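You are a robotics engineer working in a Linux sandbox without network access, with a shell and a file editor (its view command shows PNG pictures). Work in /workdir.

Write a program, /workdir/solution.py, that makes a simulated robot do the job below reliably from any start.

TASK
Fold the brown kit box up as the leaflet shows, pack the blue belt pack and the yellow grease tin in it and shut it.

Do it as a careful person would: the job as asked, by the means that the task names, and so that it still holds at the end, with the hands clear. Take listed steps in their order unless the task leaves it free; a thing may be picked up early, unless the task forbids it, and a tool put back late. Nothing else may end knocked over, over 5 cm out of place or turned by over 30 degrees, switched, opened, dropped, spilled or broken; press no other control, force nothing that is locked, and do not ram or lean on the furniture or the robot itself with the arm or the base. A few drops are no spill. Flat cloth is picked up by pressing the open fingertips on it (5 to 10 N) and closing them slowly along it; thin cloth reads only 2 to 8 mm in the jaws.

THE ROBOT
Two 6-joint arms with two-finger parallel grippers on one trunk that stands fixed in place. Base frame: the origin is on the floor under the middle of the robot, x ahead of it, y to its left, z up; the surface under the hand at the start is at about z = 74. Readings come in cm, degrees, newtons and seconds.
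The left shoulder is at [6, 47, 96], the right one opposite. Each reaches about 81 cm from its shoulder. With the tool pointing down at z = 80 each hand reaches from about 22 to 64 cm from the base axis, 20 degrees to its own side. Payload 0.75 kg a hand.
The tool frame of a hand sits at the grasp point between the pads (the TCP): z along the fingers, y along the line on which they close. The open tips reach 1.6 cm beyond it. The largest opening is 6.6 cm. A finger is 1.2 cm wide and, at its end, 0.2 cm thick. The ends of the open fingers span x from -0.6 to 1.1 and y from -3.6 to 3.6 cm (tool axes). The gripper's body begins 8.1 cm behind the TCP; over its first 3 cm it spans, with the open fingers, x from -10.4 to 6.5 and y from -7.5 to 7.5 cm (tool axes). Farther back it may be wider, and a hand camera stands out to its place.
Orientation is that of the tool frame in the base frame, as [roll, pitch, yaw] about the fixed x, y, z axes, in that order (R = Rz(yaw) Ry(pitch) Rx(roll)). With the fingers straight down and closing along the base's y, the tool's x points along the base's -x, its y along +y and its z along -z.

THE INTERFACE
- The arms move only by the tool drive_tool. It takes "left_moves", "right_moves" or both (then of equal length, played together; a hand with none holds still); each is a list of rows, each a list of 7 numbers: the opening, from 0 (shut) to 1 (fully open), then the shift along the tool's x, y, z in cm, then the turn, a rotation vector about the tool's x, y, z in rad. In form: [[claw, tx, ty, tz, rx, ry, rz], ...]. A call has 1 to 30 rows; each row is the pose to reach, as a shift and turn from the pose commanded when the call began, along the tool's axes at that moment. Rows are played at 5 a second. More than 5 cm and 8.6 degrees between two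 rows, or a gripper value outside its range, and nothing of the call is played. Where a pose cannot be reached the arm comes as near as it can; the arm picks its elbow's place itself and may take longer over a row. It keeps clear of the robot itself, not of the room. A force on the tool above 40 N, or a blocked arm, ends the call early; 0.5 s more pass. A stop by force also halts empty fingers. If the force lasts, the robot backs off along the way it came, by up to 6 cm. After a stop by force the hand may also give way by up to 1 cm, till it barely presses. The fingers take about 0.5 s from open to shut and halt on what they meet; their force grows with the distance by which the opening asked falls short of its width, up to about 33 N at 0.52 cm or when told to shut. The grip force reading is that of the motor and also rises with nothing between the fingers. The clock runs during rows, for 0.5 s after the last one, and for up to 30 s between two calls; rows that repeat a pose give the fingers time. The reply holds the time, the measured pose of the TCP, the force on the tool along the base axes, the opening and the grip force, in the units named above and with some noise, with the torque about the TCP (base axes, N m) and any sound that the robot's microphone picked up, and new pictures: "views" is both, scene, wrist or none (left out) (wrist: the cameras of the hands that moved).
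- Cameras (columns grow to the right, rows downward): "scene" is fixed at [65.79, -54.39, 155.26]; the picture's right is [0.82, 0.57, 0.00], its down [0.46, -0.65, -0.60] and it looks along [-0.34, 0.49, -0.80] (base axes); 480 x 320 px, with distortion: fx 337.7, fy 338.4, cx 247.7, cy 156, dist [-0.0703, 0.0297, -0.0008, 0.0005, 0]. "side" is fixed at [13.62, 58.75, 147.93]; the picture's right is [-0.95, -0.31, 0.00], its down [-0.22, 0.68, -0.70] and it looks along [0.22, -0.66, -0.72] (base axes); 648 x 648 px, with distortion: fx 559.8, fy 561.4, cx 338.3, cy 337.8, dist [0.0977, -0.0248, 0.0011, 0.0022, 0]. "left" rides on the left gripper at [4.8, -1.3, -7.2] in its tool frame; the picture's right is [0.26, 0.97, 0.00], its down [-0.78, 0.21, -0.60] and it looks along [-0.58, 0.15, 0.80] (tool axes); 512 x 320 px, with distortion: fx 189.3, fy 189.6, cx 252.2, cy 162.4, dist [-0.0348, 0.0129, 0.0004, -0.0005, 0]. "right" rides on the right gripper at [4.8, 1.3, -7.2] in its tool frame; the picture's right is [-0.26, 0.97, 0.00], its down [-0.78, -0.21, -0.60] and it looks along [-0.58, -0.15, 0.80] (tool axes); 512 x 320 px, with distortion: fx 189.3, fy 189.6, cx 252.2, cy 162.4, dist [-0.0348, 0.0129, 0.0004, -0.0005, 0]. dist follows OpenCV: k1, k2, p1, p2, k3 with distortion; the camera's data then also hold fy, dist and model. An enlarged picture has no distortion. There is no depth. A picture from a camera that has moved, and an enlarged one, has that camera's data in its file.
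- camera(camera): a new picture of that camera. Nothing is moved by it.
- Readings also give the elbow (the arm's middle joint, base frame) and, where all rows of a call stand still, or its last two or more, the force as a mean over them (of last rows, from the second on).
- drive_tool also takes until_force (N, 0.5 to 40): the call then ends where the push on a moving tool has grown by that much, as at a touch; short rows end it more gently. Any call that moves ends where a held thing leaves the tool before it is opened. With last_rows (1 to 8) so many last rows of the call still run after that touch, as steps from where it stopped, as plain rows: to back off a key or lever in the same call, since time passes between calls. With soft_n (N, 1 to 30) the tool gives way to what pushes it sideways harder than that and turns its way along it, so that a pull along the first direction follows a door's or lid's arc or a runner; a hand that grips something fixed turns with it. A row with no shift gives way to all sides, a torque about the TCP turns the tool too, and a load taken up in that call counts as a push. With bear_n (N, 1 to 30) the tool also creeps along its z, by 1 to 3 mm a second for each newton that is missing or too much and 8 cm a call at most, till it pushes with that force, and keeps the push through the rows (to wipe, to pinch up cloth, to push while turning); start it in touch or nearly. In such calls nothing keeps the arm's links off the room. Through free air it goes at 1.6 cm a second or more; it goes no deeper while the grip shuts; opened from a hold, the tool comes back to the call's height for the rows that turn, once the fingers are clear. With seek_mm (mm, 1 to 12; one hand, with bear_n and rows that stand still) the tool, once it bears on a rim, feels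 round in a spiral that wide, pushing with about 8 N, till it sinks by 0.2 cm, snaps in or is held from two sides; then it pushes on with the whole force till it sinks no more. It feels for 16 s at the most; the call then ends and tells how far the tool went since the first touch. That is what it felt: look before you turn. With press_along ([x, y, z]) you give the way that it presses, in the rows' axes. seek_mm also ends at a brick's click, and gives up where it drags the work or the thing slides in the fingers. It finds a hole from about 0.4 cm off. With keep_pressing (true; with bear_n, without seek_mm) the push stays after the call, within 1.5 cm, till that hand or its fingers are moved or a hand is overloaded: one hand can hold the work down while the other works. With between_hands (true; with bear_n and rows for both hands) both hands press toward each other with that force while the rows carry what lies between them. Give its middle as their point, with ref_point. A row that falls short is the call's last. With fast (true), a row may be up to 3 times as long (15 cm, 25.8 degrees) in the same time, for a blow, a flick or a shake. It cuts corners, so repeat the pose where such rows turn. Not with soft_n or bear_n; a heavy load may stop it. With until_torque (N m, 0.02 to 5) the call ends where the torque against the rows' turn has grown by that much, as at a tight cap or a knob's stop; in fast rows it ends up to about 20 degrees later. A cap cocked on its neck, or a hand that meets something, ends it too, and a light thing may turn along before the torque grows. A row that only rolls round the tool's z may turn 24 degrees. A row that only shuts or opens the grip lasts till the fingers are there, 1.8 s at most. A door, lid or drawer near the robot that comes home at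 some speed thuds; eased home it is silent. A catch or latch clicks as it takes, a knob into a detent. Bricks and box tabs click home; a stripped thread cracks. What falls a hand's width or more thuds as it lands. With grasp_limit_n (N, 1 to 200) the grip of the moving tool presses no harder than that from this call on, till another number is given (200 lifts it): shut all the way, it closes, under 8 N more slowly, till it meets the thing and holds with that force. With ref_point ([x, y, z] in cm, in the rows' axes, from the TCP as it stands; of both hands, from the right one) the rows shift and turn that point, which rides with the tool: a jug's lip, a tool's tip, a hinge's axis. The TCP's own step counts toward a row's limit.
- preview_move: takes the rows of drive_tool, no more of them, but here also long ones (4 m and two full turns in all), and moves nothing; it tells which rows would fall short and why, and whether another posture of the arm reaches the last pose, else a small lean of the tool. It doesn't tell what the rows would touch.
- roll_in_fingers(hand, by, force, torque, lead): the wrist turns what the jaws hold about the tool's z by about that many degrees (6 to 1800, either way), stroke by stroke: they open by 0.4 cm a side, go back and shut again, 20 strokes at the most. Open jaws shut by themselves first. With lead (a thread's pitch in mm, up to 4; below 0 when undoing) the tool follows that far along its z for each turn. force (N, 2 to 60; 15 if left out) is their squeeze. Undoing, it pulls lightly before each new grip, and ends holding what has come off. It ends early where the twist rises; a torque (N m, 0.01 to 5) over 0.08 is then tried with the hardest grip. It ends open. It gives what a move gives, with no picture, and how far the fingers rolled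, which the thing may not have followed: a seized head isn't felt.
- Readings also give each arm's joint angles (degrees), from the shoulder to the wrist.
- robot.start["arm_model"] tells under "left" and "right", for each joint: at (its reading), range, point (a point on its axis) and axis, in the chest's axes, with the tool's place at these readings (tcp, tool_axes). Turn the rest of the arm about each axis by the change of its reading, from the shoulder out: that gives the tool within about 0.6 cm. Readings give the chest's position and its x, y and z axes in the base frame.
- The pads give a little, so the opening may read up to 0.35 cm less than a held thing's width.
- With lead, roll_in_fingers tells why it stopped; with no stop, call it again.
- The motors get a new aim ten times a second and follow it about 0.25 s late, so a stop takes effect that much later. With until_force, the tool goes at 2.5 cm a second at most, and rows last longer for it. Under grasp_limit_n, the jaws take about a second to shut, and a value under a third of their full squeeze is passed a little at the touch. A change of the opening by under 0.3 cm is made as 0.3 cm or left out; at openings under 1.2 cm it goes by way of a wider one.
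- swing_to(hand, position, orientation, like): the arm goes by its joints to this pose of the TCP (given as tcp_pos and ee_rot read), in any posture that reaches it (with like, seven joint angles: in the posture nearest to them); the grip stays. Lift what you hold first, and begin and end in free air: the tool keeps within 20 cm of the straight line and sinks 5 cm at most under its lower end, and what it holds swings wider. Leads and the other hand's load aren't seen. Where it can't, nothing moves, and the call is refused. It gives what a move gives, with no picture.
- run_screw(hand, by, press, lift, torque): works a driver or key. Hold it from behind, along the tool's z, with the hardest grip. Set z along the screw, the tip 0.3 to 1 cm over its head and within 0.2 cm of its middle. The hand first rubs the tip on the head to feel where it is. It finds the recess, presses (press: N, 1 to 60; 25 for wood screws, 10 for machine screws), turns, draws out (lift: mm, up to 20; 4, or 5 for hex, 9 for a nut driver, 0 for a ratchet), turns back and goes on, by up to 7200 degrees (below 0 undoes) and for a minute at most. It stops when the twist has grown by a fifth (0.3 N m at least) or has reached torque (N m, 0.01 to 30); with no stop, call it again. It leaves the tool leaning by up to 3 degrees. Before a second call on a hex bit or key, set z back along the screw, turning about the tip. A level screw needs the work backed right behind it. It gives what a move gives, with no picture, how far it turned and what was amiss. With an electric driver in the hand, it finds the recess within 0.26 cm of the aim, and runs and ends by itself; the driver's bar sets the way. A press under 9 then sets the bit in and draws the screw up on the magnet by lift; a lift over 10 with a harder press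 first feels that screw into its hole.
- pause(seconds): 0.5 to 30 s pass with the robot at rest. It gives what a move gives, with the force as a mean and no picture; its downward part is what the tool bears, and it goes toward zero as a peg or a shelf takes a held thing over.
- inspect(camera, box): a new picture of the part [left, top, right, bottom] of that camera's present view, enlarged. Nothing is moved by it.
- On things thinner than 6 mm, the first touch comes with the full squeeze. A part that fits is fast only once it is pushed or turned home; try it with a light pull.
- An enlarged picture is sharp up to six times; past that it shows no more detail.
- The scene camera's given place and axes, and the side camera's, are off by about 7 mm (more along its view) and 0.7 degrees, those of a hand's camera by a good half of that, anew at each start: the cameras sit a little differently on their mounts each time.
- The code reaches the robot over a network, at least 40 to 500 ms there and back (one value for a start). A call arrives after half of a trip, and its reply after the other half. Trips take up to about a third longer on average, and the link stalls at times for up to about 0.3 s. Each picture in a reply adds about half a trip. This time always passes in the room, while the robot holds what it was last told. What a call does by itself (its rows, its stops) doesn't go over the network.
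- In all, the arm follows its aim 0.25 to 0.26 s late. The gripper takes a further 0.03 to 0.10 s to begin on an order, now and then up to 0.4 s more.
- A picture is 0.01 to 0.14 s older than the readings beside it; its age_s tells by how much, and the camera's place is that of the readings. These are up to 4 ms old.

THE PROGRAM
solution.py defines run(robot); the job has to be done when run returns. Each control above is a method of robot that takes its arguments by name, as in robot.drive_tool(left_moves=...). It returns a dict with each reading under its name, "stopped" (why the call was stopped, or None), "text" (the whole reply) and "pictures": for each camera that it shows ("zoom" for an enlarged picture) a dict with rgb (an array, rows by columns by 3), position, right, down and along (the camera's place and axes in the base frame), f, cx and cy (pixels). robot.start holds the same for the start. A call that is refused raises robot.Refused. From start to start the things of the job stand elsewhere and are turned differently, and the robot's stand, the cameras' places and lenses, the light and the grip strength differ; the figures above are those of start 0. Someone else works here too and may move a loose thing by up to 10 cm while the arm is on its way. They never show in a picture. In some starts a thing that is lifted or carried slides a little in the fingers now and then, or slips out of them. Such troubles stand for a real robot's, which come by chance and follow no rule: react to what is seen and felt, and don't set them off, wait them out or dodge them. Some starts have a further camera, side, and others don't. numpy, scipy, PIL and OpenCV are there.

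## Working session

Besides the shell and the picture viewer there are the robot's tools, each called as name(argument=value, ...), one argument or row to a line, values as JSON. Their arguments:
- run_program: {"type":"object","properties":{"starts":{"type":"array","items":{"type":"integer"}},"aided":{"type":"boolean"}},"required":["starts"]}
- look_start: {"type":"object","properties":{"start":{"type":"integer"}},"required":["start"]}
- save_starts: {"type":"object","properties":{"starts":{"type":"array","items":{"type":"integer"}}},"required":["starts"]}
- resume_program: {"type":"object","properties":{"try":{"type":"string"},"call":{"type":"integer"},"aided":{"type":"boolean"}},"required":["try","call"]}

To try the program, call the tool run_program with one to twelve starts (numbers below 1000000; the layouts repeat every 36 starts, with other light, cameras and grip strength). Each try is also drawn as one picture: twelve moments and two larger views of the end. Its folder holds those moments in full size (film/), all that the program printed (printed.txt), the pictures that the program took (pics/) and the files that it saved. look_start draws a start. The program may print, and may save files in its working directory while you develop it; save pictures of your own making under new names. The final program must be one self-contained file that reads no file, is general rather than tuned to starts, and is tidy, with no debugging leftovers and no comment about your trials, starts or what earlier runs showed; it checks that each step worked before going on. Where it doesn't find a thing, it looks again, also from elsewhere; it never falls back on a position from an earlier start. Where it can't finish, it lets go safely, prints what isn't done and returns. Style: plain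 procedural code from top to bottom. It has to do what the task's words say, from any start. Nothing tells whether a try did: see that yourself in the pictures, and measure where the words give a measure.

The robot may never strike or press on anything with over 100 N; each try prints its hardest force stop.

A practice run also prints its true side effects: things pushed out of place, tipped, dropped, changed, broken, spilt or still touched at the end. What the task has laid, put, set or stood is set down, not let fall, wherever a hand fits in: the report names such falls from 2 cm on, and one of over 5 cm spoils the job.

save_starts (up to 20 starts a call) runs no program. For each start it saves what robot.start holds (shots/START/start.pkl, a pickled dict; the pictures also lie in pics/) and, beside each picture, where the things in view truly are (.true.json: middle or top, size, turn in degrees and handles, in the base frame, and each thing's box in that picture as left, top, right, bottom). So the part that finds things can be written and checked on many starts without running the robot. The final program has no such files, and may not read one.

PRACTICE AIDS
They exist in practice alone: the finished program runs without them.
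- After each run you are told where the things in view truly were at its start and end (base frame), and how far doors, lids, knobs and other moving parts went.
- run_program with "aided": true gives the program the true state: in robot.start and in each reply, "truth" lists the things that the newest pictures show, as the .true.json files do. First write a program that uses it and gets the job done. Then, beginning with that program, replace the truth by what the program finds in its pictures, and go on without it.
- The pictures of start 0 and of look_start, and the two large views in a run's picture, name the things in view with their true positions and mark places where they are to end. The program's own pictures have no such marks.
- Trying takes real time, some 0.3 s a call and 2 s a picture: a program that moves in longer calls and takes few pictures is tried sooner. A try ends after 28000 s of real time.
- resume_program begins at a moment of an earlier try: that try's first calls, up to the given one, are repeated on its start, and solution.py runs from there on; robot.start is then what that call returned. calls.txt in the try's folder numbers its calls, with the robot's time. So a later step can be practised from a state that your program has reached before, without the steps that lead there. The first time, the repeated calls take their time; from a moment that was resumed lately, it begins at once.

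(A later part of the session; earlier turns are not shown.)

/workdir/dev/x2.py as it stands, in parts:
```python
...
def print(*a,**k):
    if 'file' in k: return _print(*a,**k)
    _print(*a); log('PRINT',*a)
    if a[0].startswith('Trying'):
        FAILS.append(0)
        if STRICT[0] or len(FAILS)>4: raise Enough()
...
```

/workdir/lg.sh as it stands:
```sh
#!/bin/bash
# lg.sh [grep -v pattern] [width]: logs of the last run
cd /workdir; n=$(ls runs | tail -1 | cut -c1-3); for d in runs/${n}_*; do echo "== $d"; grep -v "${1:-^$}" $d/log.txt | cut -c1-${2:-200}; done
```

run_program(
  starts=[47,36,58,39],
  aided=true,
)

```text
start 47: the program ran to its end; ended at 598 s after 116 calls; force stops 0; side effects: kit box is still touched; picture: runs/078_start47/film.png
truly, at the start (base frame, cm): brown kit box middle [28.1, 11.2, 74.1], turned 14.0 degrees; blue belt pack middle [51.6, -0.9, 75.0], turned -88.0 degrees; brown kit box inside top [28.1, 11.4, 74.3], turned 14.0 degrees; yellow grease tin middle [54.1, 21.7, 75.0], turned -114.0 degrees; leaflet middle [57.1, 42.6, 87.3], turned -44.0 degrees; brown kit box inner wall middle [32.1, -4.6, 74.1], turned to -0.0 degrees (shut 90.0, open 0.0); brown kit box wall top middle [31.3, -1.7, 74.1], turned to -0.0 degrees (shut 90.0, open 0.0); brown kit box front wall middle [30.6, 1.2, 74.1], turned to -0.0 degrees (shut 90.0, open 0.0); brown kit box right front ear middle [42.1, 4.1, 74.1], turned to -0.0 degrees (shut 90.0, open 0.0); brown kit box right lid wing middle [33.6, 33.6, 74.1], turned to 0.0 degrees (shut 90.0, open 0.0); brown kit box left front ear middle [19.1, -1.6, 74.1], turned to -0.0 degrees (shut 90.0, open 0.0); brown kit box right side middle [39.6, 14.0,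 74.1], turned to -0.0 degrees (shut 90.0, open 0.0); brown kit box right back ear middle [37.1, 24.0, 74.1], turned to 0.0 degrees (shut 90.0, open 0.0); brown kit box left side middle [16.7, 8.3, 74.1], turned to -0.0 degrees (shut 90.0, open 0.0); brown kit box lid flap middle [21.0, 39.8, 74.1], turned to 0.0 degrees (shut 90.0, open 0.0); brown kit box lid middle [23.3, 30.7, 74.1], turned to 0.0 degrees (shut 90.0, open 0.0)
truly, at the end (base frame, cm): brown kit box middle [27.5, 11.9, 74.1], turned 17.0 degrees; blue belt pack middle [51.6, -0.9, 75.0], turned -88.0 degrees; brown kit box inside top [27.5, 12.0, 74.3], turned 17.0 degrees; yellow grease tin middle [54.1, 21.7, 75.0], turned -114.0 degrees; brown kit box front wall middle [30.6, 2.0, 74.2], turned to 0.1 degrees (shut 90.0, open 0.0); brown kit box left front ear middle [19.3, -1.5, 74.2], turned to 0.1 degrees (shut 90.0, open 0.0); brown kit box wall top middle [31.5, -0.8, 74.2], turned to -0.0 degrees (shut 90.0, open 0.0); brown kit box left side middle [16.2, 8.3, 74.2], turned to 0.1 degrees (shut 90.0, open 0.0); brown kit box inner wall middle [32.4, -3.6, 74.2], turned to -0.0 degrees (shut 90.0, open 0.0); brown kit box right front ear middle [40.8, 6.0, 76.9], turned to -40.5 degrees (shut 90.0, open 0.0); brown kit box right side middle [36.1, 14.6, 76.8], turned to 92.6 degrees (shut 90.0, open 0.0); brown kit box left back ear middle [13.2, 18.1, 74.2], turned to 0.0 degrees (shut 90.0, open 0.0); brown kit box back wall middle [24.4, 21.7, 74.2], turned to 0.0 degrees (shut 90.0, open 0.0); brown kit box right back ear middle [35.1, 24.3, 76.9], turned to -40.5 degrees (shut 90.0, open 0.0); brown kit box lid middle [21.5, 31.1, 74.2], turned to -0.0 degrees (shut 90.0, open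 0.0); brown kit box left lid wing middle [11.1, 28.1, 74.2], turned to 0.0 degrees (shut 90.0, open 0.0)
truly, parts that move: brown kit box inner wall turns from 90 (shut) to 0 (open) degrees: -0 at the start, -0 to -0 on the way, -0 at the end; brown kit box wall top turns from 90 (shut) to 0 (open) degrees: -0 at the start, -0 to -0 on the way, -0 at the end; brown kit box front wall turns from 90 (shut) to 0 (open) degrees: -0 at the start, -0 to 0.1 on the way, 0.1 at the end; brown kit box right front ear turns from 90 (shut) to 0 (open) degrees: -0 at the start, -77.3 to -0 on the way, -40.5 at the end; brown kit box right lid wing turns from 90 (shut) to 0 (open) degrees: 0 at the start, 0 to 0 on the way, -0 at the end; brown kit box left front ear turns from 90 (shut) to 0 (open) degrees: -0 at the start, -0 to 0.1 on the way, 0.1 at the end; brown kit box right side turns from 90 (shut) to 0 (open) degrees: -0 at the start, -0 to 160.8 on the way, 92.6 at the end; brown kit box right back ear turns from 90 (shut) to 0 (open) degrees: 0 at the start, -77.3 to 0 on the way, -40.5 at the end
Trying again, since there is no room to work on the side
Trying again, since there is no room to work on the side
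Trying again, since there is no room to work on the side
Trying again, since there is no room to work on the side
Trying again, since there is no room to work on the side

start 36: the program ran to its end; ended at 701 s after 227 calls; force stops 1, the hardest at 40 N; side effects: none; picture: runs/078_start36/film.png
truly, at the start (base frame, cm): brown kit box middle [44.4, 8.2, 74.1], turned 176.0 degrees; blue belt pack middle [38.4, -34.8, 75.0], turned -54.0 degrees; brown kit box inside top [44.4, 8.1, 74.3], turned 176.0 degrees; yellow grease tin middle [24.2, -13.7, 75.0], turned -62.0 degrees; brown kit box right side middle [32.6, 9.1, 74.1], turned to -0.0 degrees (shut 90.0, open 0.0); brown kit box right back ear middle [31.9, -1.2, 74.1], turned to 0.0 degrees (shut 90.0, open 0.0); brown kit box back wall middle [43.7, -2.1, 74.1], turned to -0.0 degrees (shut 90.0, open 0.0); brown kit box right front ear middle [33.4, 19.3, 74.1], turned to -0.0 degrees (shut 90.0, open 0.0); brown kit box front wall middle [45.1, 18.5, 74.1], turned to -0.0 degrees (shut 90.0, open 0.0); brown kit box right lid wing middle [32.3, -11.4, 74.1], turned to 0.0 degrees (shut 90.0, open 0.0); brown kit box wall top middle [45.3, 21.5, 74.1], turned to -0.0 degrees (shut 90.0, open 0.0); brown kit box lid middle [43.0, -11.8, 74.1], turned to 0.0 degrees (shut 90.0, open 0.0); brown kit box left side middle [56.2, 7.4, 74.1], turned to -0.0 degrees (shut 90.0, open 0.0); brown kit box inner wall middle [45.6, 24.4, 74.1], turned to -0.0 degrees (shut 90.0, open 0.0); brown kit box left back ear middle [55.5, -2.8, 74.1], turned to 0.0 degrees (shut 90.0, open 0.0); brown kit box lid flap middle [42.3, -21.2, 74.1], turned to 0.0 degrees (shut 90.0, open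 0.0)
truly, at the end (base frame, cm): brown kit box middle [33.3, 20.9, 74.1], turned -157.0 degrees; blue belt pack middle [38.4, -34.8, 75.0], turned -54.0 degrees; brown kit box inside top [33.4, 20.7, 74.3], turned -157.0 degrees; yellow grease tin middle [24.2, -13.7, 75.0], turned -62.0 degrees; brown kit box left front ear middle [36.3, 30.0, 77.0], turned to 91.8 degrees (shut 90.0, open 0.0); brown kit box right front ear middle [24.8, 25.1, 76.7], turned to 92.2 degrees (shut 90.0, open 0.0); brown kit box front wall middle [29.2, 30.4, 74.2], turned to 0.2 degrees (shut 90.0, open 0.0); brown kit box wall top middle [28.0, 33.1, 74.2], turned to 0.5 degrees (shut 90.0, open 0.0); brown kit box inner wall middle [26.9, 35.8, 74.2], turned to 0.1 degrees (shut 90.0, open 0.0); brown kit box left side middle [41.9, 24.6, 76.8], turned to 86.4 degrees (shut 90.0, open 0.0); brown kit box right side middle [25.0, 17.3, 76.8], turned to 91.9 degrees (shut 90.0, open 0.0); brown kit box right back ear middle [30.6, 11.8, 76.7], turned to 91.3 degrees (shut 90.0, open 0.0); brown kit box left back ear middle [47.4, 16.6, 76.7], turned to -41.5 degrees (shut 90.0, open 0.0); brown kit box back wall middle [37.4, 11.4, 74.2], turned to 0.1 degrees (shut 90.0, open 0.0); brown kit box lid middle [41.3, 2.4, 74.2], turned to -0.1 degrees (shut 90.0, open 0.0); brown kit box left lid wing middle [51.3, 6.3, 74.2], turned to 0.2 degrees (shut 90.0, open 0.0)
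truly, parts that move: brown kit box right side turns from 90 (shut) to 0 (open) degrees: -0 at the start, -0 to 160.6 on the way, 91.9 at the end; brown kit box right back ear turns from 90 (shut) to 0 (open) degrees: 0 at the start, -72.7 to 172 on the way, 91.3 at the end; brown kit box back wall turns from 90 (shut) to 0 (open) degrees: -0 at the start, -0.1 to 0.4 on the way, 0.1 at the end; brown kit box right front ear turns from 90 (shut) to 0 (open) degrees: -0 at the start, -77.1 to 172 on the way, 92.2 at the end; brown kit box front wall turns from 90 (shut) to 0 (open) degrees: -0 at the start, -0 to 1 on the way, 0.2 at the end; brown kit box right lid wing turns from 90 (shut) to 0 (open) degrees: 0 at the start, 0 to 0.2 on the way, 0.2 at the end; brown kit box wall top turns from 90 (shut) to 0 (open) degrees: -0 at the start, -0 to 0.6 on the way, 0.5 at the end; brown kit box lid turns from 90 (shut) to 0 (open) degrees: 0 at the start, -0.4 to 0.1 on the way, -0.1 at the end
Trying again, since a hand was stopped in row 30 (left hand): the force on the tool passed its limit at 40 N (the readings are from after the stop); the commanded pose is now the measured one
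Trying again, since there is no room to work on the ear
Trying again, since there is no room to work on the ear
Trying again, since there is no room to work on the ear
Trying again, since there is no room to work on the ear

start 58: the program ran to its end; ended at 278 s after 101 calls; force stops 0; side effects: none; picture: runs/078_start58/film.png
truly, at the start (base frame, cm): brown kit box middle [32.1, 0.4, 74.1], turned -10.0 degrees; blue belt pack middle [28.0, -29.4, 75.0], turned 70.0 degrees; brown kit box inside top [32.2, 0.6, 74.3], turned -10.0 degrees; yellow grease tin middle [52.3, -18.4, 75.0], turned 13.0 degrees; brown kit box back wall middle [34.0, 10.6, 74.1], turned to -0.0 degrees (shut 90.0, open 0.0); brown kit box left back ear middle [22.3, 12.6, 74.1], turned to 0.0 degrees (shut 90.0, open 0.0); brown kit box left side middle [20.5, 2.5, 74.1], turned to 0.0 degrees (shut 90.0, open 0.0); brown kit box lid middle [35.7, 20.2, 74.1], turned to 0.0 degrees (shut 90.0, open 0.0); brown kit box left lid wing middle [25.2, 22.4, 74.1], turned to 0.0 degrees (shut 90.0, open 0.0); brown kit box front wall middle [30.3, -9.7, 74.1], turned to -0.0 degrees (shut 90.0, open 0.0); brown kit box left front ear middle [18.7, -7.6, 74.1], turned to -0.0 degrees (shut 90.0, open 0.0); brown kit box inner wall middle [29.2, -15.6, 74.1], turned to -0.0 degrees (shut 90.0, open 0.0); brown kit box right back ear middle [45.6, 8.4, 74.1], turned to 0.0 degrees (shut 90.0, open 0.0); brown kit box right side middle [43.8, -1.7, 74.1], turned to 0.0 degrees (shut 90.0, open 0.0); brown kit box wall top middle [29.8, -12.7, 74.1], turned to -0.0 degrees (shut 90.0, open 0.0); brown kit box right front ear middle [41.9, -11.8, 74.1], turned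 to -0.0 degrees (shut 90.0, open 0.0)
truly, at the end (base frame, cm): brown kit box middle [35.4, 0.2, 74.2], turned 8.0 degrees; blue belt pack middle [28.0, -29.4, 75.0], turned 70.0 degrees; brown kit box inside top [35.3, 0.4, 74.3], turned 8.0 degrees; yellow grease tin middle [52.3, -18.4, 75.0], turned 13.0 degrees; brown kit box lid flap middle [31.1, 29.4, 74.2], turned to 0.1 degrees (shut 90.0, open 0.0); brown kit box right lid wing middle [43.0, 22.0, 74.2], turned to 0.2 degrees (shut 90.0, open 0.0); brown kit box lid middle [32.4, 20.1, 74.1], turned to 0.1 degrees (shut 90.0, open 0.0); brown kit box back wall middle [33.9, 10.4, 74.2], turned to -0.1 degrees (shut 90.0, open 0.0); brown kit box right back ear middle [44.8, 11.4, 76.8], turned to -37.8 degrees (shut 90.0, open 0.0); brown kit box left lid wing middle [21.8, 18.9, 74.2], turned to 0.2 degrees (shut 90.0, open 0.0); brown kit box front wall middle [36.9, -10.0, 74.1], turned to 0.0 degrees (shut 90.0, open 0.0); brown kit box wall top middle [37.3, -13.0, 74.2], turned to 0.4 degrees (shut 90.0, open 0.0); brown kit box inner wall middle [37.7, -15.9, 74.2], turned to 0.0 degrees (shut 90.0, open 0.0); brown kit box right front ear middle [47.6, -7.7, 76.8], turned to -37.9 degrees (shut 90.0, open 0.0); brown kit box left front ear middle [25.2, -11.7, 74.2], turned to 0.1 degrees (shut 90.0, open 0.0); brown kit box right side middle [44.4, 1.6, 76.8], turned to 89.4 degrees (shut 90.0, open 0.0)
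truly, parts that move: brown kit box back wall turns from 90 (shut) to 0 (open) degrees: -0 at the start, -0.2 to 0.2 on the way, -0.1 at the end; brown kit box left back ear turns from 90 (shut) to 0 (open) degrees: 0 at the start, 0 to 0.2 on the way, 0.2 at the end; brown kit box left side turns from 90 (shut) to 0 (open) degrees: 0 at the start, 0 to 0.1 on the way, 0.1 at the end; brown kit box lid turns from 90 (shut) to 0 (open) degrees: 0 at the start, -0.2 to 0.1 on the way, 0.1 at the end; brown kit box left lid wing turns from 90 (shut) to 0 (open) degrees: 0 at the start, 0 to 0.2 on the way, 0.2 at the end; brown kit box front wall turns from 90 (shut) to 0 (open) degrees: -0 at the start, -0 to 0.1 on the way, 0 at the end; brown kit box left front ear turns from 90 (shut) to 0 (open) degrees: -0 at the start, -0 to 0.1 on the way, 0.1 at the end; brown kit box inner wall turns from 90 (shut) to 0 (open) degrees: -0 at the start, -0 to -0 on the way, 0 at the end
Trying again, since there is no room to work on the side
Trying again, since there is no room to work on the side
Trying again, since there is no room to work on the side
Trying again, since there is no room to work on the side
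Trying again, since there is no room to work on the side

start 39: the program ran to its end; ended at 898 s after 359 calls; force stops 2, the hardest at 41 N; side effects: kit box front is still touched; kit box inner is still touched; picture: runs/078_start39/film.png
truly, at the start (base frame, cm): brown kit box middle [39.1, 1.7, 74.1], turned 22.0 degrees; blue belt pack middle [39.9, -28.1, 75.0], turned -62.0 degrees; brown kit box inside top [39.0, 1.9, 74.3], turned 22.0 degrees; yellow grease tin middle [59.2, -22.9, 75.0], turned 170.0 degrees; brown kit box inner wall middle [45.2, -13.3, 74.1], turned to -0.0 degrees (shut 90.0, open 0.0); brown kit box left front ear middle [32.0, -12.2, 74.1], turned to -0.0 degrees (shut 90.0, open 0.0); brown kit box wall top middle [44.1, -10.6, 74.1], turned to -0.0 degrees (shut 90.0, open 0.0); brown kit box front wall middle [43.0, -7.8, 74.1], turned to -0.0 degrees (shut 90.0, open 0.0); brown kit box left back ear middle [24.3, 6.8, 74.1], turned to 0.0 degrees (shut 90.0, open 0.0); brown kit box back wall middle [35.2, 11.3, 74.1], turned to -0.0 degrees (shut 90.0, open 0.0); brown kit box left side middle [28.1, -2.7, 74.1], turned to 0.0 degrees (shut 90.0, open 0.0); brown kit box left lid wing middle [21.4, 16.6, 74.1], turned to 0.0 degrees (shut 90.0, open 0.0); brown kit box lid middle [31.5, 20.4, 74.1], turned to -0.0 degrees (shut 90.0, open 0.0); brown kit box right front ear middle [53.9, -3.3, 74.1], turned to -0.0 degrees (shut 90.0, open 0.0); brown kit box right back ear middle [46.1, 15.7, 74.1], turned to 0.0 degrees (shut 90.0, open 0.0); brown kit box right side middle [50.0, 6.2, 74.1], turned to -0.0 degrees (shut 90.0, open 0.0)
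truly, at the end (base frame, cm): brown kit box middle [39.0, -3.9, 77.4], turned -15.0 degrees; blue belt pack middle [39.9, -28.1, 75.0], turned -62.0 degrees; brown kit box inside top [39.0, -3.7, 77.6], turned -15.0 degrees; yellow grease tin middle [59.2, -22.9, 75.0], turned 170.0 degrees; brown kit box wall top middle [37.2, -10.3, 84.0], turned to 49.7 degrees (shut 90.0, open 0.0); brown kit box inner wall middle [37.5, -9.3, 81.7], turned to 105.3 degrees (shut 90.0, open 0.0); brown kit box front wall middle [37.0, -10.9, 81.2], turned to 88.0 degrees (shut 90.0, open 0.0); brown kit box right front ear middle [43.1, -12.2, 81.1], turned to 89.5 degrees (shut 90.0, open 0.0); brown kit box left front ear middle [31.2, -8.9, 81.0], turned to 89.5 degrees (shut 90.0, open 0.0); brown kit box right side middle [47.9, -5.9, 80.1], turned to 90.5 degrees (shut 90.0, open 0.0); brown kit box left side middle [30.3, -1.1, 80.1], turned to 90.9 degrees (shut 90.0, open 0.0); brown kit box right back ear middle [47.0, 1.9, 79.0], turned to 89.5 degrees (shut 90.0, open 0.0); brown kit box left back ear middle [35.0, 5.1, 79.0], turned to 89.9 degrees (shut 90.0, open 0.0); brown kit box back wall middle [41.7, 6.0, 76.0], turned to 1.4 degrees (shut 90.0, open 0.0); brown kit box lid middle [44.3, 15.4, 75.1], turned to 1.6 degrees (shut 90.0, open 0.0); brown kit box right lid wing middle [54.7, 12.9, 75.1], turned to 0.3 degrees (shut 90.0, open 0.0)
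truly, parts that move: brown kit box inner wall turns from 90 (shut) to 0 (open) degrees: -0 at the start, -0.1 to 133.3 on the way, 105.3 at the end; brown kit box left front ear turns from 90 (shut) to 0 (open) degrees: -0 at the start, -77.7 to 172 on the way, 89.5 at the end; brown kit box wall top turns from 90 (shut) to 0 (open) degrees: -0 at the start, -0.1 to 69.5 on the way, 49.7 at the end; brown kit box front wall turns from 90 (shut) to 0 (open) degrees: -0 at the start, -0.1 to 90.6 on the way, 88 at the end; brown kit box left back ear turns from 90 (shut) to 0 (open) degrees: 0 at the start, -77.6 to 172 on the way, 89.9 at the end; brown kit box back wall turns from 90 (shut) to 0 (open) degrees: -0 at the start, -1.4 to 1.4 on the way, 1.4 at the end; brown kit box left side turns from 90 (shut) to 0 (open) degrees: 0 at the start, 0 to 160.9 on the way, 90.9 at the end; brown kit box left lid wing turns from 90 (shut) to 0 (open) degrees: 0 at the start, 0 to 1.4 on the way, 1.4 at the end
Trying again, since a hand was stopped in row 30 (left hand): the force on the tool passed its limit at 40 N (the readings are from after the stop); the commanded pose is now the measured one
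Trying again, since a hand was stopped in row 15 (right hand): the force on the tool passed its limit at 41 N (the readings are from after the stop); the commanded pose is now the measured one
```

```bash
cd /workdir; ./lg.sh '^ *[0-9]* *\(prise [5-9]\|drag\|leaflet\|PLAN\|SLIDE\|seen\)' 150
```

```text
== runs/078_start36
  207   prise 49
  229 DONE s- LS=94/95 LF=-42/-40 LB=-42/-43 (39,8,192) e(-0.0,1.0,1.2)
  284 PRINT Trying again, since a hand was stopped in row 30 (left hand): the force on the tool passed its limit at 40 N (the readings are from after 
  373 DONE s+ RS=95/96 RF=-43/-41 RB=-41/-40 (39,8,194) e(-0.1,0.7,1.1)
  417 DONE e++ RS=87/97 RB=94/90 (39,8,194) e(-0.1,0.9,0.9)
  473 DONE e-- LS=86/95 RS=87/86 LF=92/90 (40,8,194) e(0.1,0.8,0.5)
  510 DONE e+- RF=93/89 (39,9,194) e(-0.0,0.9,1.1)
  602 HOLD FAILED
  632 HOLD FAILED
  662 HOLD FAILED
  662 PRINT Trying again, since there is no room to work on the ear
  675 PRINT Trying again, since there is no room to work on the ear
  687 PRINT Trying again, since there is no room to work on the ear
  700 PRINT Trying again, since there is no room to work on the ear
  700 END LS=86 RS=92 LF=92 RF=92 LB=-42 RB=91 [([38.4, -34.8, 75.0], -54.0, 0), ([24.2, -13.7, 75.0], -62.0, 0)]
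== runs/078_start39
  162 PRINT Trying again, since a hand was stopped in row 30 (left hand): the force on the tool passed its limit at 40 N (the readings are from after 
  166   read_box failed 23 right s- share 0.84 100 [4.  0.  0.  0.1]
  277 DONE s+ LS=81/81 RS=91/92 LF=-11/-11 RF=-38/-40 LB=-10/-10 RB=-38/-39 (39,5,28) e(-0.1,0.3,0.0)
  337 DONE s- LS=93/93 LF=-41/-40 LB=-41/-41 (39,4,28) e(-0.2,0.2,-0.0)
  374 DONE e-- LS=84/84 LF=93/90 (39,5,29) e(-0.3,0.1,-0.3)
  430 DONE e++ RS=82/93 RB=91/90 (40,5,29) e(-0.0,0.4,-0.1)
  484 DONE e-+ RS=82/83 LB=91/90 (40,5,29) e(-0.1,0.3,-0.1)
  599 DONE e+- RF=91/90 (32,-1,-9) e(0.1,-0.1,0.1)
  635 DONE top RS=85/88 FW=40/39 WT=11/20 IW=30/23 (31,-1,-9) e(-0.1,-0.1,0.2)
  732   read_box failed 42 left front share 0.61 114 [78.   55.   55.   33.95]
  740 FAILED front LS=89/84 RS=89/75 LF=90/92 FW=90/84 WT=23/10 IW=132/10 (39,-1,-12) e(0.0,0.2,-0.1)
  756 HOLD FAILED
  776 PRINT Trying again, since a hand was stopped in row 15 (right hand): the force on the tool passed its limit at 41 N (the readings are from after
  802 FAILED front RS=90/94 LF=93/92 FW=52/48 WT=14/45 IW=79/49 (38,-2,-13) e(-0.0,0.3,0.4)
  896 FAILED front LF=90/92 FW=88/66 WT=50/55 IW=105/55 (40,-2,-15) e(0.7,2.2,-0.0)
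  896 END LS=91 RS=90 LF=90 RF=90 LB=90 RB=90 FW=88 WT=50 IW=105 BW=1 LID=2 LW=1 FL=1 [([39.9, -28.1, 75.0], -62.0, 0), ([59.2, -22.9, 75.0], 170.0, 0
== runs/078_start47
  184 DONE s+ RS=93/96 RF=-41/-40 RB=-41/-42 (28,12,16) e(0.0,-0.2,-0.5)
  259 PRINT Trying again, since there is no room to work on the side
  341 PRINT Trying again, since there is no room to work on the side
  428 PRINT Trying again, since there is no room to work on the side
  513 PRINT Trying again, since there is no room to work on the side
  597 PRINT Trying again, since there is no room to work on the side
  597 END RS=93 RF=-40 RB=-40 [([51.6, -0.9, 75.0], -88.0, 0), ([54.1, 21.7, 75.0], -114.0, 0)]
== runs/078_start58
  166 DONE s+ RS=90/91 RF=-38/-36 RB=-38/-39 (32,-0,347) e(0.3,0.1,0.0)
  203 PRINT Trying again, since there is no room to work on the side
  217 PRINT Trying again, since there is no room to work on the side
  236 PRINT Trying again, since there is no room to work on the side
  257 PRINT Trying again, since there is no room to work on the side
  278 PRINT Trying again, since there is no room to work on the side
  278 END RS=89 RF=-38 RB=-38 [([28.0, -29.4, 75.0], 70.0, 0), ([52.3, -18.4, 75.0], 13.0, 0)]
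```

```bash
cd /workdir; cat src/h_shift.py src/d_room.py
```

```text
# ---------------------------------------------------------------- sliding the box

DRAG_FORCE = 11
TRUNK = 10  # card that is pushed under the robot's plate must stay this far ahead
EASY = 2.6  # for a plan that costs more, the box is first slid to a better place
SPAN = vec(1, 1, 22)  # how far the card's ends go for each change of its pose


def slide_is_clear(rim, goal, things):
    """Whether the card gets to a pose without nearing the leaflet, the table's edge, the robot or a loose thing."""
    def gaps(pose):
        R, t = box_axes(pose)
        points = rim @ R.T + t
        return vec(leaflet_gap(points).min(), table_gap(t) - 8, points[:, 0].min() - TRUNK,
                   *(thing_gap(thing, points).min() for thing in things))

    allowed = np.minimum(gaps(now.box) - 0.2, 1.3)
    return all((gaps(pose) >= allowed).all() for pose in np.linspace(goal, now.box, 8)[:-1])


def best_pose(jobs, things):
    """The pose within a straight slide at which the first job can be done and the next ones are easiest."""
    square = np.pi * np.round(now.box[2] / np.pi)
    poses = grid(range(27, 55, 3), range(-20, 21, 4), square + np.radians(np.arange(-36, 49, 12)))
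    efforts = length((poses - now.box) * SPAN) / 20
    rim = folded(RIM_PANEL, RIM, now.angles)[::2, 0]
    best = SimpleNamespace(cost=np.inf, pose=None)
    for total, pose in zip(np.sort(efforts), poses[np.argsort(efforts)]):
        if total >= best.cost or not slide_is_clear(rim, pose, things):
            continue
        first = choose(jobs[0], pose, things, min(2 * EASY, 1 + (best.cost - total) / 2))
        total += 2 * max(0, first.cost - 1) if first.hand else np.inf
        for job in jobs[1:]:
            if total < best.cost:
                total += max(0, choose(job, pose, things, EASY).cost - 1) * 0.6
        if total < best.cost:
            best = SimpleNamespace(cost=total, pose=pose, plan=first)
    return best


def drag_holds(goal):
    """Places far apart at which both hands can press on the card all the way to a pose, or None."""
    places = [places for name, places in (("floor", FLOOR_PLACES), ("back", LID_PLACES), ("front", FRONT_PLACES))
              if now.angles[name] < 8 and not (name == "floor" and now.packed)]
    if not places:
        return None
    ways = bundle(holds_on(np.vstack(places), DRAG_FORCE), [(raised(card_points()),)])
    options = []
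    for hand in HANDS:
        costs = np.full((3, len(ways.stops)), np.inf)
        swept = np.zeros((3, len(ways.stops), len(RADII), 3))
        rolls = []
        for k, pose in enumerate(np.linspace(now.box, goal, 3)):
            index, costs_there, swept_there = rate(hand, ways, pose, now.things, 3)
            costs[k, index], swept[k, index] = costs_there, swept_there[:, 0]
            rolls.append(postures(hand, ways, pose)[:, 0, 5])
        costs[:, np.ptp(rolls, axis=0) > 2] = np.inf
        index = np.argsort(costs.max(0))[:400]
        options.append((index, costs.max(0)[index], swept[:, index]))
    (lefts, left_costs, left_swept), (rights, right_costs, right_swept) = options
    best = 8, None
    for k, left in enumerate(lefts):
        total = left_costs[k] + right_costs + 25 / (length(ways.tip[rights, 0] - ways.tip[left, 0]) + 0.1)
        near = np.flatnonzero(total < best[0])
        if len(near):
            gaps = np.min([arm_gap(ones[near], other[k]) for ones, other in zip(right_swept, left_swept)], 0)
            total = total[near] + tightness(gaps - 1.5, 3)
            if total.min() < best[0]:
                best = total.min(), {"left": ways.stops[left][0], "right": ways.stops[rights[near[total.argmin()]]][0]}
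    return best[1]


def drag(holds, goal):
    """Press on the card with both hands and slide it to a pose."""
    for hand in HANDS:
        retire(hand)
    if all(touch_down(hand, s) for hand, s in holds.items()):
        poses = np.linspace(now.box, goal, int(length((goal - now.box) * SPAN) / 0.8) + 2)
        paths = {}
        for hand, s in holds.items():
            places = [in_world(s, pose) for pose in poses]
            ahead = 0.45 * DRAG_FORCE * unit(places[-1][0] - places[0][0] + 1e-6)
            paths[hand] = line(hand, places[:1] + [(p, R, grip, push + ahead) for p, R, grip, push in places])
        play(paths, rest=2)
        now.box = goal
    for hand in HANDS:
        let_go(hand)
    look_at_box()


def slide_box(goal):
    """Slide the box to a pose, in as many legs as it takes."""
    for hand in HANDS:
        let_go(hand)
    far = np.inf
    for _ in range(7):
        before, far = far, length((goal - now.box) * SPAN)
        if not 1.8 < far < before - 1:
            return
        legs = (now.box + (goal - now.box) * share * min(1, 18 / far) for share in (1, 0.5, 0.25))
        holds, leg = next(((holds, leg) for leg in legs for holds in [drag_holds(leg)] if holds), (None, None))
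        if not holds:
            return
        drag(holds, leg)
# ---------------------------------------------------------------- keeping clear of things

# An arm is a row of balls: three for each finger, the camera, the gripper's body, and the forearm.
FINGER_BALLS = [(0.25, 0.3, 0.4, 0.75), (0.2, 0.7, -1.8, 1.4), (0.2, 1.2, -5, 2.2)]
HAND_BALLS = np.array([(x, s * y, z, r) for s in (1, -1) for x, y, z, r in FINGER_BALLS]
                      + [(4.8, 0, -8.2, 1.8)] + [(0, y, -9.6, 2.2) for y in (-5.5, -2.7, 0, 2.7, 5.5)]
                      + [(-8.6, 0, -11.5, 3), (-4.5, 0, -12.5, 2.5), (0, 0, -13, 3.6), (0, 0, -17, 3.2)])
RADII = np.r_[HAND_BALLS[:, 3], np.full(7, 3.3)]
PLATE = vec(17, 83.5)  # the front and the top of the plate that the arms stand on; they keep 1 cm off it


def hand_balls(hand, p, R, grip):
    local = HAND_BALLS[:, :3] + np.zeros(np.shape(grip) + (1, 1))
    local[..., :6, 1] += np.multiply.outer(grip, vec(1, 1, 1, -1, -1, -1) * OPENING / 2)
    local[..., 6, 1] = 1.3 * SIGN[hand]
    return p[..., None, :] + local @ np.swapaxes(R, -1, -2)


def balls(hand, q, grip):
    p, R, points, _ = links(hand, q)
    forearm = np.linspace(points[..., 3, :], points[..., 2, :], 7, axis=-2)
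    return np.concatenate([hand_balls(hand, p, R, grip), forearm], -2)


def arm_gap(ones, others):
    """How far each of some postures of one arm stays from all of some postures of the other."""
    gaps = cdist(ones.reshape(-1, 3), others.reshape(-1, 3)) - np.resize(RADII, others.size // 3)
    return (gaps.min(1).reshape(ones.shape[:-1]) - RADII).min(-1)


def leaflet_gap(points):
    """How far points are from the leaflet and the stand behind it."""
    if now.leaflet is None:
        return np.full(points.shape[:-1], np.inf)
    local = (points - now.leaflet.foot) @ now.leaflet.axes
    local[..., 0] = np.abs(local[..., 0])
    return length(np.maximum(local - (21.3, 29.8, 0), 0)) - now.leaflet.doubt


def thing_gap(thing, points):
    local = np.abs((points - vec(*thing.pose[:2], TABLE)) @ rot_z(thing.pose[2]))
    return length(np.maximum(local - thing.size * (0.5, 0.5, 1), 0))


def plate_gap(points):
    return length(np.maximum(points[..., ::2] - PLATE, 0)) - 1


def room_gap(centres, things=None):
    """How far an arm's balls stay from the table, the robot's plate, the leaflet and the loose things."""
    gaps = [np.where(np.arange(len(RADII)) < 6, np.inf, centres[..., 2] - TABLE), leaflet_gap(centres), plate_gap(centres)]
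    gaps += [thing_gap(thing, centres) + 0.3 for thing in (now.things if things is None else things)]
    return (np.min(gaps, 0) - RADII).min(-1)


def make_patches():
    """Points spread over each panel."""
    patches = {}
    for name, panel in PANELS.items():
        low, high = panel.outline.min(0), panel.outline.max(0)
        spots = grid(*(np.linspace(a + 0.01, b - 0.01, int((b - a) / 0.8) + 2) for a, b in zip(low, high)))
        patches[name] = np.array([(u, v, CARD / 2) for u, v in spots
                                  if cv2.pointPolygonTest(panel.outline.astype(np.float32), (u, v), True) > -0.3])
    return patches


PATCHES = make_patches()


def card_points(bends=None, skip=()):
    """Points all over the card, in the box frame, with some creases changed and what hangs on others left out."""
    return np.vstack([PATCHES[name] @ A.T + b for name, (A, b) in placements({**now.angles, **(bends or {})}).items()
                      if not set(chain(name)) & set(skip)])


def raised(points):
    return cKDTree(np.vstack([points[points[:, 2] > 0.7], (0, 0, -99)]))


def card_gap(centres, card, touchable=None):
    """How far balls in the box frame stay from the raised card; the fingers may have less of it to avoid."""
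    def gap(tree, part):
        return (tree.query(centres[..., part, :], distance_upper_bound=9)[0] - RADII[part]).min(-1)

    return np.minimum(gap(touchable or card, slice(6)) + 0.6, gap(card, slice(6, centres.shape[-2])))


def joint_cost(q):
    """How awkward postures are (near a limit, or with a straight elbow or wrist): 0 when easy."""
    margin = np.degrees(np.minimum(q - Q_LOW - np.radians([0, 0, 21, 0, 116, 0]), Q_HIGH - q).min(-1)) - 7
    cost = np.maximum(0, 1 - margin / 18) + 0.1 * np.maximum(0, np.abs(q[..., 3]) - 1) + 0.05 * np.abs(q[..., 5])
    return np.where(margin >= 0, cost, np.inf)


def tightness(gap, enough):
    return np.where(gap < 0, np.inf, 2 * np.maximum(0, 1 - gap / enough) ** 2)


def free_gap(hand, q, grip, card):
    """How close postures come to anything at all, the other arm included; a load is a ball round the fingertips."""
    other = now.arm[OTHER[hand]]
    centres = balls(hand, q, grip)
    tips = (centres[..., 0, :] + centres[..., 3, :]) / 2
    at_tips = np.min([card.query(in_box(tips))[0], leaflet_gap(tips), plate_gap(tips), tips[..., 2] - TABLE - 1], 0)
    return np.min([arm_gap(centres, balls(OTHER[hand], other.q, other.grip)) - 1, room_gap(centres),
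                   card_gap(in_box(centres), card), centres[..., :6, 2].min(-1) - TABLE - 1,
                   at_tips - now.arm[hand].load], 0)


def rest_joints(hand, x=30, y=36, z=100):
    return inverse(hand, vec(x, -y * SIGN[hand], z), DOWN)


def ways_out(hand, q, grip):
    """Short paths from a posture up into free air."""
    p, R = forward(hand, q)
    start = step(q, grip)
    yield [start]
    for height, direction in product((4, 8, 12, 17), (UP, -R[:, 2])):
        try:
            path = [start] + line(hand, [(p + direction * height, R, grip)], 2.0, start)
        except Trouble:
            continue
        qs = np.array([row.q for row in path])
        if np.minimum(qs - Q_LOW, Q_HIGH - qs).min() > 0.02 and np.abs(np.diff(qs, axis=0)).max() < 0.5:
            yield path


def route(hand, q, grip):
    """A path to a posture that keeps clear of everything, as far as its two ends allow."""
    def gap(path):
        return free_gap(hand, np.array([row.q for row in path]), np.array([row.grip for row in path]), card).min()

    arm, card = now.arm[hand], raised(card_points())
    ends = []
    for end in ((arm.q, arm.grip), (q, grip)):
        paths = list(ways_out(hand, *end))
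        allowed = min(1.0, gap(paths[0])) - 0.15
        ends.append([(path, len(path) + 40 * max(0, allowed - gap(path))) for path in paths])
    vias = [[]] + [[rest_joints(hand, *place)] for place in ((34, 22, 98), (30, 36, 100), (30, 40, 108))]
    options = [(a + b + 12 * i, up, via, down[::-1]) for (up, a), (down, b) in product(*ends)
               for i, via in enumerate(vias)]
    best = np.inf, None
    for cost, up, via, down in sorted(options, key=lambda option: option[0]):
        if cost >= best[0]:
            break
        qs = [up[-1].q, *via, down[0].q]
        across = [row for a, b in zip(qs, qs[1:]) for row in glide(hand, a, b, grip)]
        cost += 40 * max(0, 2 - gap(up[-1:] + across))
        if cost < best[0]:
            best = cost, up[1:] + across + down[1:]
    return best[1]


def travel(hand, q, grip, rest=0):
    """Move through free air to a posture and check that the arm got there."""
    play({hand: route(hand, q, grip)}, rest)
    if length(forward(hand, true_joints(hand))[0] - forward(hand, q)[0]) > 2:
        take_over(hand)
        raise Trouble("the %s arm was held up on its way" % hand)


def let_go(hand):
    """Ease off, and lift the fingers from what they pressed on."""
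    arm = now.arm[hand]
    if arm.hold:
        p, R = forward(hand, true_joints(hand))
        arm.hold = None
        play({hand: line(hand, [(p + UP * 0.1, R, arm.grip), (p + UP * 1.6, R, arm.grip)])}, rest=0)


def retire(hand):
    let_go(hand)
    if np.abs(now.arm[hand].q - rest_joints(hand)).max() > 0.1:
        travel(hand, rest_joints(hand), 1)
```

```bash
cd /workdir; for s in 47 58; do cut -c1-170 runs/078_start$s/log.txt; done; cut -c1-170 runs/078_start36/log.txt | grep -v prise
```

```text
  125 leaflet [52.17 35.07 74.  ] edge [0.68 0.73 0.  ] 9.8 [array([51.87, -1.42, 92.08]), array([ 54.53,  20.99, 169.47])]
  125 PLAN s+ l 1.9 (15.3,-3) (-0.1,-0.2) 1 hold (-6,-5.5) (-0.3,0.6)
  164   prise 52
  184 DONE s+ RS=93/96 RF=-41/-40 RB=-41/-42 (28,12,16) e(0.0,-0.2,-0.5)
  210   seen belt pack [51.97 -1.78 91.62] [ 19.67 -19.71  75.13]
  234   seen belt pack [51.98 -1.75 91.46] [ 19.68 -19.68  74.97]
  259   seen belt pack [51.99 -1.76 91.45] [ 19.69 -19.7   74.96]
  259 PRINT Trying again, since there is no room to work on the side
  292   seen belt pack [51.98 -1.75 91.29] [ 19.47 -19.74  74.52]
  316   seen belt pack [51.98 -1.73 91.48] [ 19.48 -19.72  74.71]
  341   seen belt pack [51.99 -1.75 91.43] [ 19.48 -19.73  74.66]
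  341 PRINT Trying again, since there is no room to work on the side
  374   seen belt pack [51.99 -1.79 91.42] [ 19.45 -19.81  74.62]
  402   seen belt pack [52.   -1.76 91.7 ] [ 19.46 -19.77  74.9 ]
  428   seen belt pack [52.   -1.76 91.45] [ 19.47 -19.78  74.65]
  428 PRINT Trying again, since there is no room to work on the side
  461   seen belt pack [51.97 -1.76 91.67] [ 19.43 -19.78  74.88]
  488   seen belt pack [51.97 -1.77 91.45] [ 19.42 -19.79  74.66]
  513   seen belt pack [52.01 -1.77 91.73] [ 19.46 -19.8   74.94]
  513 PRINT Trying again, since there is no room to work on the side
  547   seen belt pack [52.01 -1.8  91.51] [ 19.4  -19.87  74.63]
  572   seen belt pack [51.98 -1.78 91.66] [ 19.38 -19.84  74.78]
  597   seen belt pack [51.97 -1.75 91.65] [ 19.38 -19.82  74.77]
  597 PRINT Trying again, since there is no room to work on the side
  597 END RS=93 RF=-40 RB=-40 [([51.6, -0.9, 75.0], -88.0, 0), ([54.1, 21.7, 75.0], -114.0, 0)]
  111 leaflet [53.07 14.53 74.  ] edge [1.   0.06 0.  ] 16.7 [array([ 28.04, -29.55,  69.4 ]), array([ 52.63, -18.57,  14.91])]
  111 PLAN s+ r 1.8 (15.3,0) (-0.1,0.4) -1 hold (-6,2) (-0.1,-0.7)
  149   prise 53
  166 DONE s+ RS=90/91 RF=-38/-36 RB=-38/-39 (32,-0,347) e(0.3,0.1,0.0)
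  166 SLIDE to (36,0,372)
  203   drag (36,0,368) e(0.1,0.1,-0.1)
  203 SLIDE to (36,0,372)
  203 SLIDE to (36,0,372)
  203 PRINT Trying again, since there is no room to work on the side
  217 SLIDE to (36,0,372)
  217 SLIDE to (36,0,372)
  217 SLIDE to (36,0,372)
  217 PRINT Trying again, since there is no room to work on the side
  236 SLIDE to (36,0,372)
  236 SLIDE to (36,0,372)
  236 SLIDE to (36,0,372)
  236 PRINT Trying again, since there is no room to work on the side
  257 SLIDE to (36,0,372)
  257 SLIDE to (36,0,372)
  257 SLIDE to (36,0,372)
  257 PRINT Trying again, since there is no room to work on the side
  278 SLIDE to (36,0,372)
  278 SLIDE to (36,0,372)
  278 SLIDE to (36,0,372)
  278 PRINT Trying again, since there is no room to work on the side
  278 END RS=89 RF=-38 RB=-38 [([28.0, -29.4, 75.0], 70.0, 0), ([52.3, -18.4, 75.0], 13.0, 0)]
  133 leaflet [60.98  9.35 74.  ] edge [1.   0.04 0.  ] 17.5 [array([ 39.11, -33.81, 126.68]), array([ 24.26, -13.13,  36.89])]
  133 SLIDE to (39,8,192)
  172   drag (40,8,190) e(0.1,0.8,0.7)
  172 PLAN s- l 2.1 (-15.3,0) (0.1,0.6) 1 hold (6,2) (-0.5,-0.1)
  229 DONE s- LS=94/95 LF=-42/-40 LB=-42/-43 (39,8,192) e(-0.0,1.0,1.2)
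  229 SLIDE to (39,8,192)
  239 PLAN s+ r 2.7 (15.3,3) (-0.1,-0.4) 1 hold (-3,-2) (0.3,0.4)
  284 PRINT Trying again, since a hand was stopped in row 30 (left hand): the force on the tool passed its limit at 40 N (the readings are from after the stop); the comma
  289 SLIDE to (39,8,192)
  330   drag (39,8,194) e(-0.0,0.8,1.1)
  330 PLAN s+ r 3.7 (15.3,3) (-0.1,-0.4) -1 hold (-3,-2) (0.3,0.4)
  373 DONE s+ RS=95/96 RF=-43/-41 RB=-41/-40 (39,8,194) e(-0.1,0.7,1.1)
  373 PLAN e++ r 0.5 (11.6,10.9) (-0,-0) 0 hold (-3,-2) (0.3,0.4)
  417 DONE e++ RS=87/97 RB=94/90 (39,8,194) e(-0.1,0.9,0.9)
  417 PLAN e-- l 1.2 (-11.5,-10.9) (-0,-0) 0 hold (0,5.5) (-0.1,-0.7)
  473 DONE e-- LS=86/95 RS=87/86 LF=92/90 (40,8,194) e(0.1,0.8,0.5)
  473 PLAN e+- l 0.7 (11.6,-10.9) (-0,-0) 0 hold (0,5.5) (-0.1,-0.7)
  510 DONE e+- RF=93/89 (39,9,194) e(-0.0,0.9,1.1)
  510 SLIDE to (36,16,192)
  546   drag (36,15,193) e(-0.2,0.8,0.7)
  546 SLIDE to (33,20,204)
  581   drag (33,20,204) e(-0.2,0.9,1.2)
  581 PLAN e-+ l 3.5 (-11.7,10.8) (-0,-0) 0 hold (3,2) (-0.6,-0.3)
  602 HOLD FAILED
  602 SLIDE to (33,20,204)
  602 SLIDE to (33,20,204)
  602 PLAN e-+ l 4.7 (-11.7,10.8) (-0,-0) 0 hold (3,2) (-0.6,-0.3)
  632 HOLD FAILED
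  632 SLIDE to (33,20,204)
  632 SLIDE to (33,20,204)
  632 PLAN e-+ l 4.8 (-11.7,10.8) (-0,-0) 0 hold (3,2) (-0.6,-0.3)
  662 HOLD FAILED
  662 SLIDE to (33,20,204)
  662 SLIDE to (33,20,204)
  662 SLIDE to (33,20,204)
  662 PRINT Trying again, since there is no room to work on the ear
  675 SLIDE to (33,20,204)
  675 SLIDE to (33,20,204)
  675 SLIDE to (33,20,204)
  675 PRINT Trying again, since there is no room to work on the ear
  687 SLIDE to (33,20,204)
  687 SLIDE to (33,20,204)
  687 SLIDE to (33,20,204)
  687 PRINT Trying again, since there is no room to work on the ear
  700 SLIDE to (33,20,204)
  700 SLIDE to (33,20,204)
  700 SLIDE to (33,20,204)
  700 PRINT Trying again, since there is no room to work on the ear
  700 END LS=86 RS=92 LF=92 RF=92 LB=-42 RB=91 [([38.4, -34.8, 75.0], -54.0, 0), ([24.2, -13.7, 75.0], -62.0, 0)]
```

```bash
cd /workdir; ls runs/078_start47 runs/078_start47/film | head -40; python3 - <<'P'
import cv2,numpy as np,glob
ims=[]
for s in (47,58,36):
    f=sorted(glob.glob(f'runs/078_start{s}/film/*'))
    print(f[-3:])
    i=cv2.imread(f[-1]); ims.append(cv2.resize(i,(600,int(600*i.shape[0]/i.shape[1]))))
h=max(i.shape[0] for i in ims)
cv2.imwrite('v/a.png',np.hstack([cv2.copyMakeBorder(i,0,h-i.shape[0],0,0,0) for i in ims]))
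P
cat dev/pl.py dev/ck.py
```

```text
runs/078_start47:
calls.txt
ck_100_428.pkl
ck_102_433.pkl
ck_104_461.pkl
ck_106_488.pkl
ck_108_513.pkl
ck_110_519.pkl
ck_112_547.pkl
ck_114_572.pkl
ck_116_597.pkl
ck_54_125.pkl
ck_59_146.pkl
ck_78_184.pkl
ck_80_210.pkl
ck_82_234.pkl
ck_84_259.pkl
ck_86_265.pkl
ck_88_292.pkl
ck_90_316.pkl
ck_92_341.pkl
ck_94_347.pkl
ck_96_374.pkl
ck_98_402.pkl
data.pkl
film
film.png
log.txt
pics
printed.txt
solution.py
texts.txt

runs/078_start47/film:
00_0s.png
01_17s.png
02_40s.png
03_66s.png
04_93s.png
05_120s.png
['runs/078_start47/film/09_402s.png', 'runs/078_start47/film/10_513s.png', 'runs/078_start47/film/11_598s.png']
['runs/078_start58/film/09_203s.png', 'runs/078_start58/film/10_236s.png', 'runs/078_start58/film/11_278s.png']
['runs/078_start36/film/09_476s.png', 'runs/078_start36/film/10_592s.png', 'runs/078_start36/film/11_701s.png']
exec(open('dev/vis.py').read())
L=pickle.load(open('v/layouts.pkl','rb'))
f=lambda p:'(%.0f,%.0f,%.0f)'%(p[0],p[1],np.degrees(p[2]))
sh=lambda n:n if isinstance(n,str) else n[0][0]+''.join('+-'[k<0] for k in n[1:])
def setup(s):
    fake(s); l=L[s]; now.box=vec(*l['box']); now.packed=[]; now.failed=[]; now.locked=[]
    x,y,yaw=l['leaflet']; now.leaflet=SimpleNamespace(foot=vec(x,y,TABLE),axes=rot_z(yaw)@turn((np.radians(63),0,0)),doubt=.6)
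    now.things=[SimpleNamespace(name=n,size=SIZES[n],pose=vec(*p)) for n,p in zip(SIZES,l['things'])]
    A=rot_z(yaw+np.pi/2); R,t=box_axes(); ly=np.vstack([card_points()@R.T+t]+[vec(*q.pose[:2],TABLE) for q in now.things])@A
    now.edge=SimpleNamespace(axes=A,distance=min(A[:,0]@now.leaflet.foot-42,ly[:,0].min()-3),low=ly.min(0),high=ly.max(0))
def state_for(stage):
    st=dict.fromkeys(PANELS,0.0)
    if stage>=1: st.update({n:88 for n in SIDES}); st.update({n:-38 for n in EARS})
    if stage>=2: st.update({n:84 for n in EARS})
    if stage>=3: st.update(rolled(38,42))
    if stage>=4: st.update(rolled(90,180))
    if stage>=5: st.update({n:90 for n in WINGS}); st['flap']=75
    return st
import glob,pickle,re
def load(run,t,g):
    for f in sorted(glob.glob('/workdir/src/[a-y]_*.py')): exec(compile(open(f).read(),f,'exec'),g)
    f=min(glob.glob(f'/workdir/runs/{run}/ck_*.pkl'),key=lambda f:abs(int(re.findall(r'(\d+)\.pkl',f)[0])-t))
    vars(g['now']).update(pickle.load(open(f,'rb'))); g['now'].failed=[]; [setattr(a,'load',0) for a in g['now'].arm.values()]; g['np'].set_printoptions(precision=1,suppress=True,linewidth=200)
```

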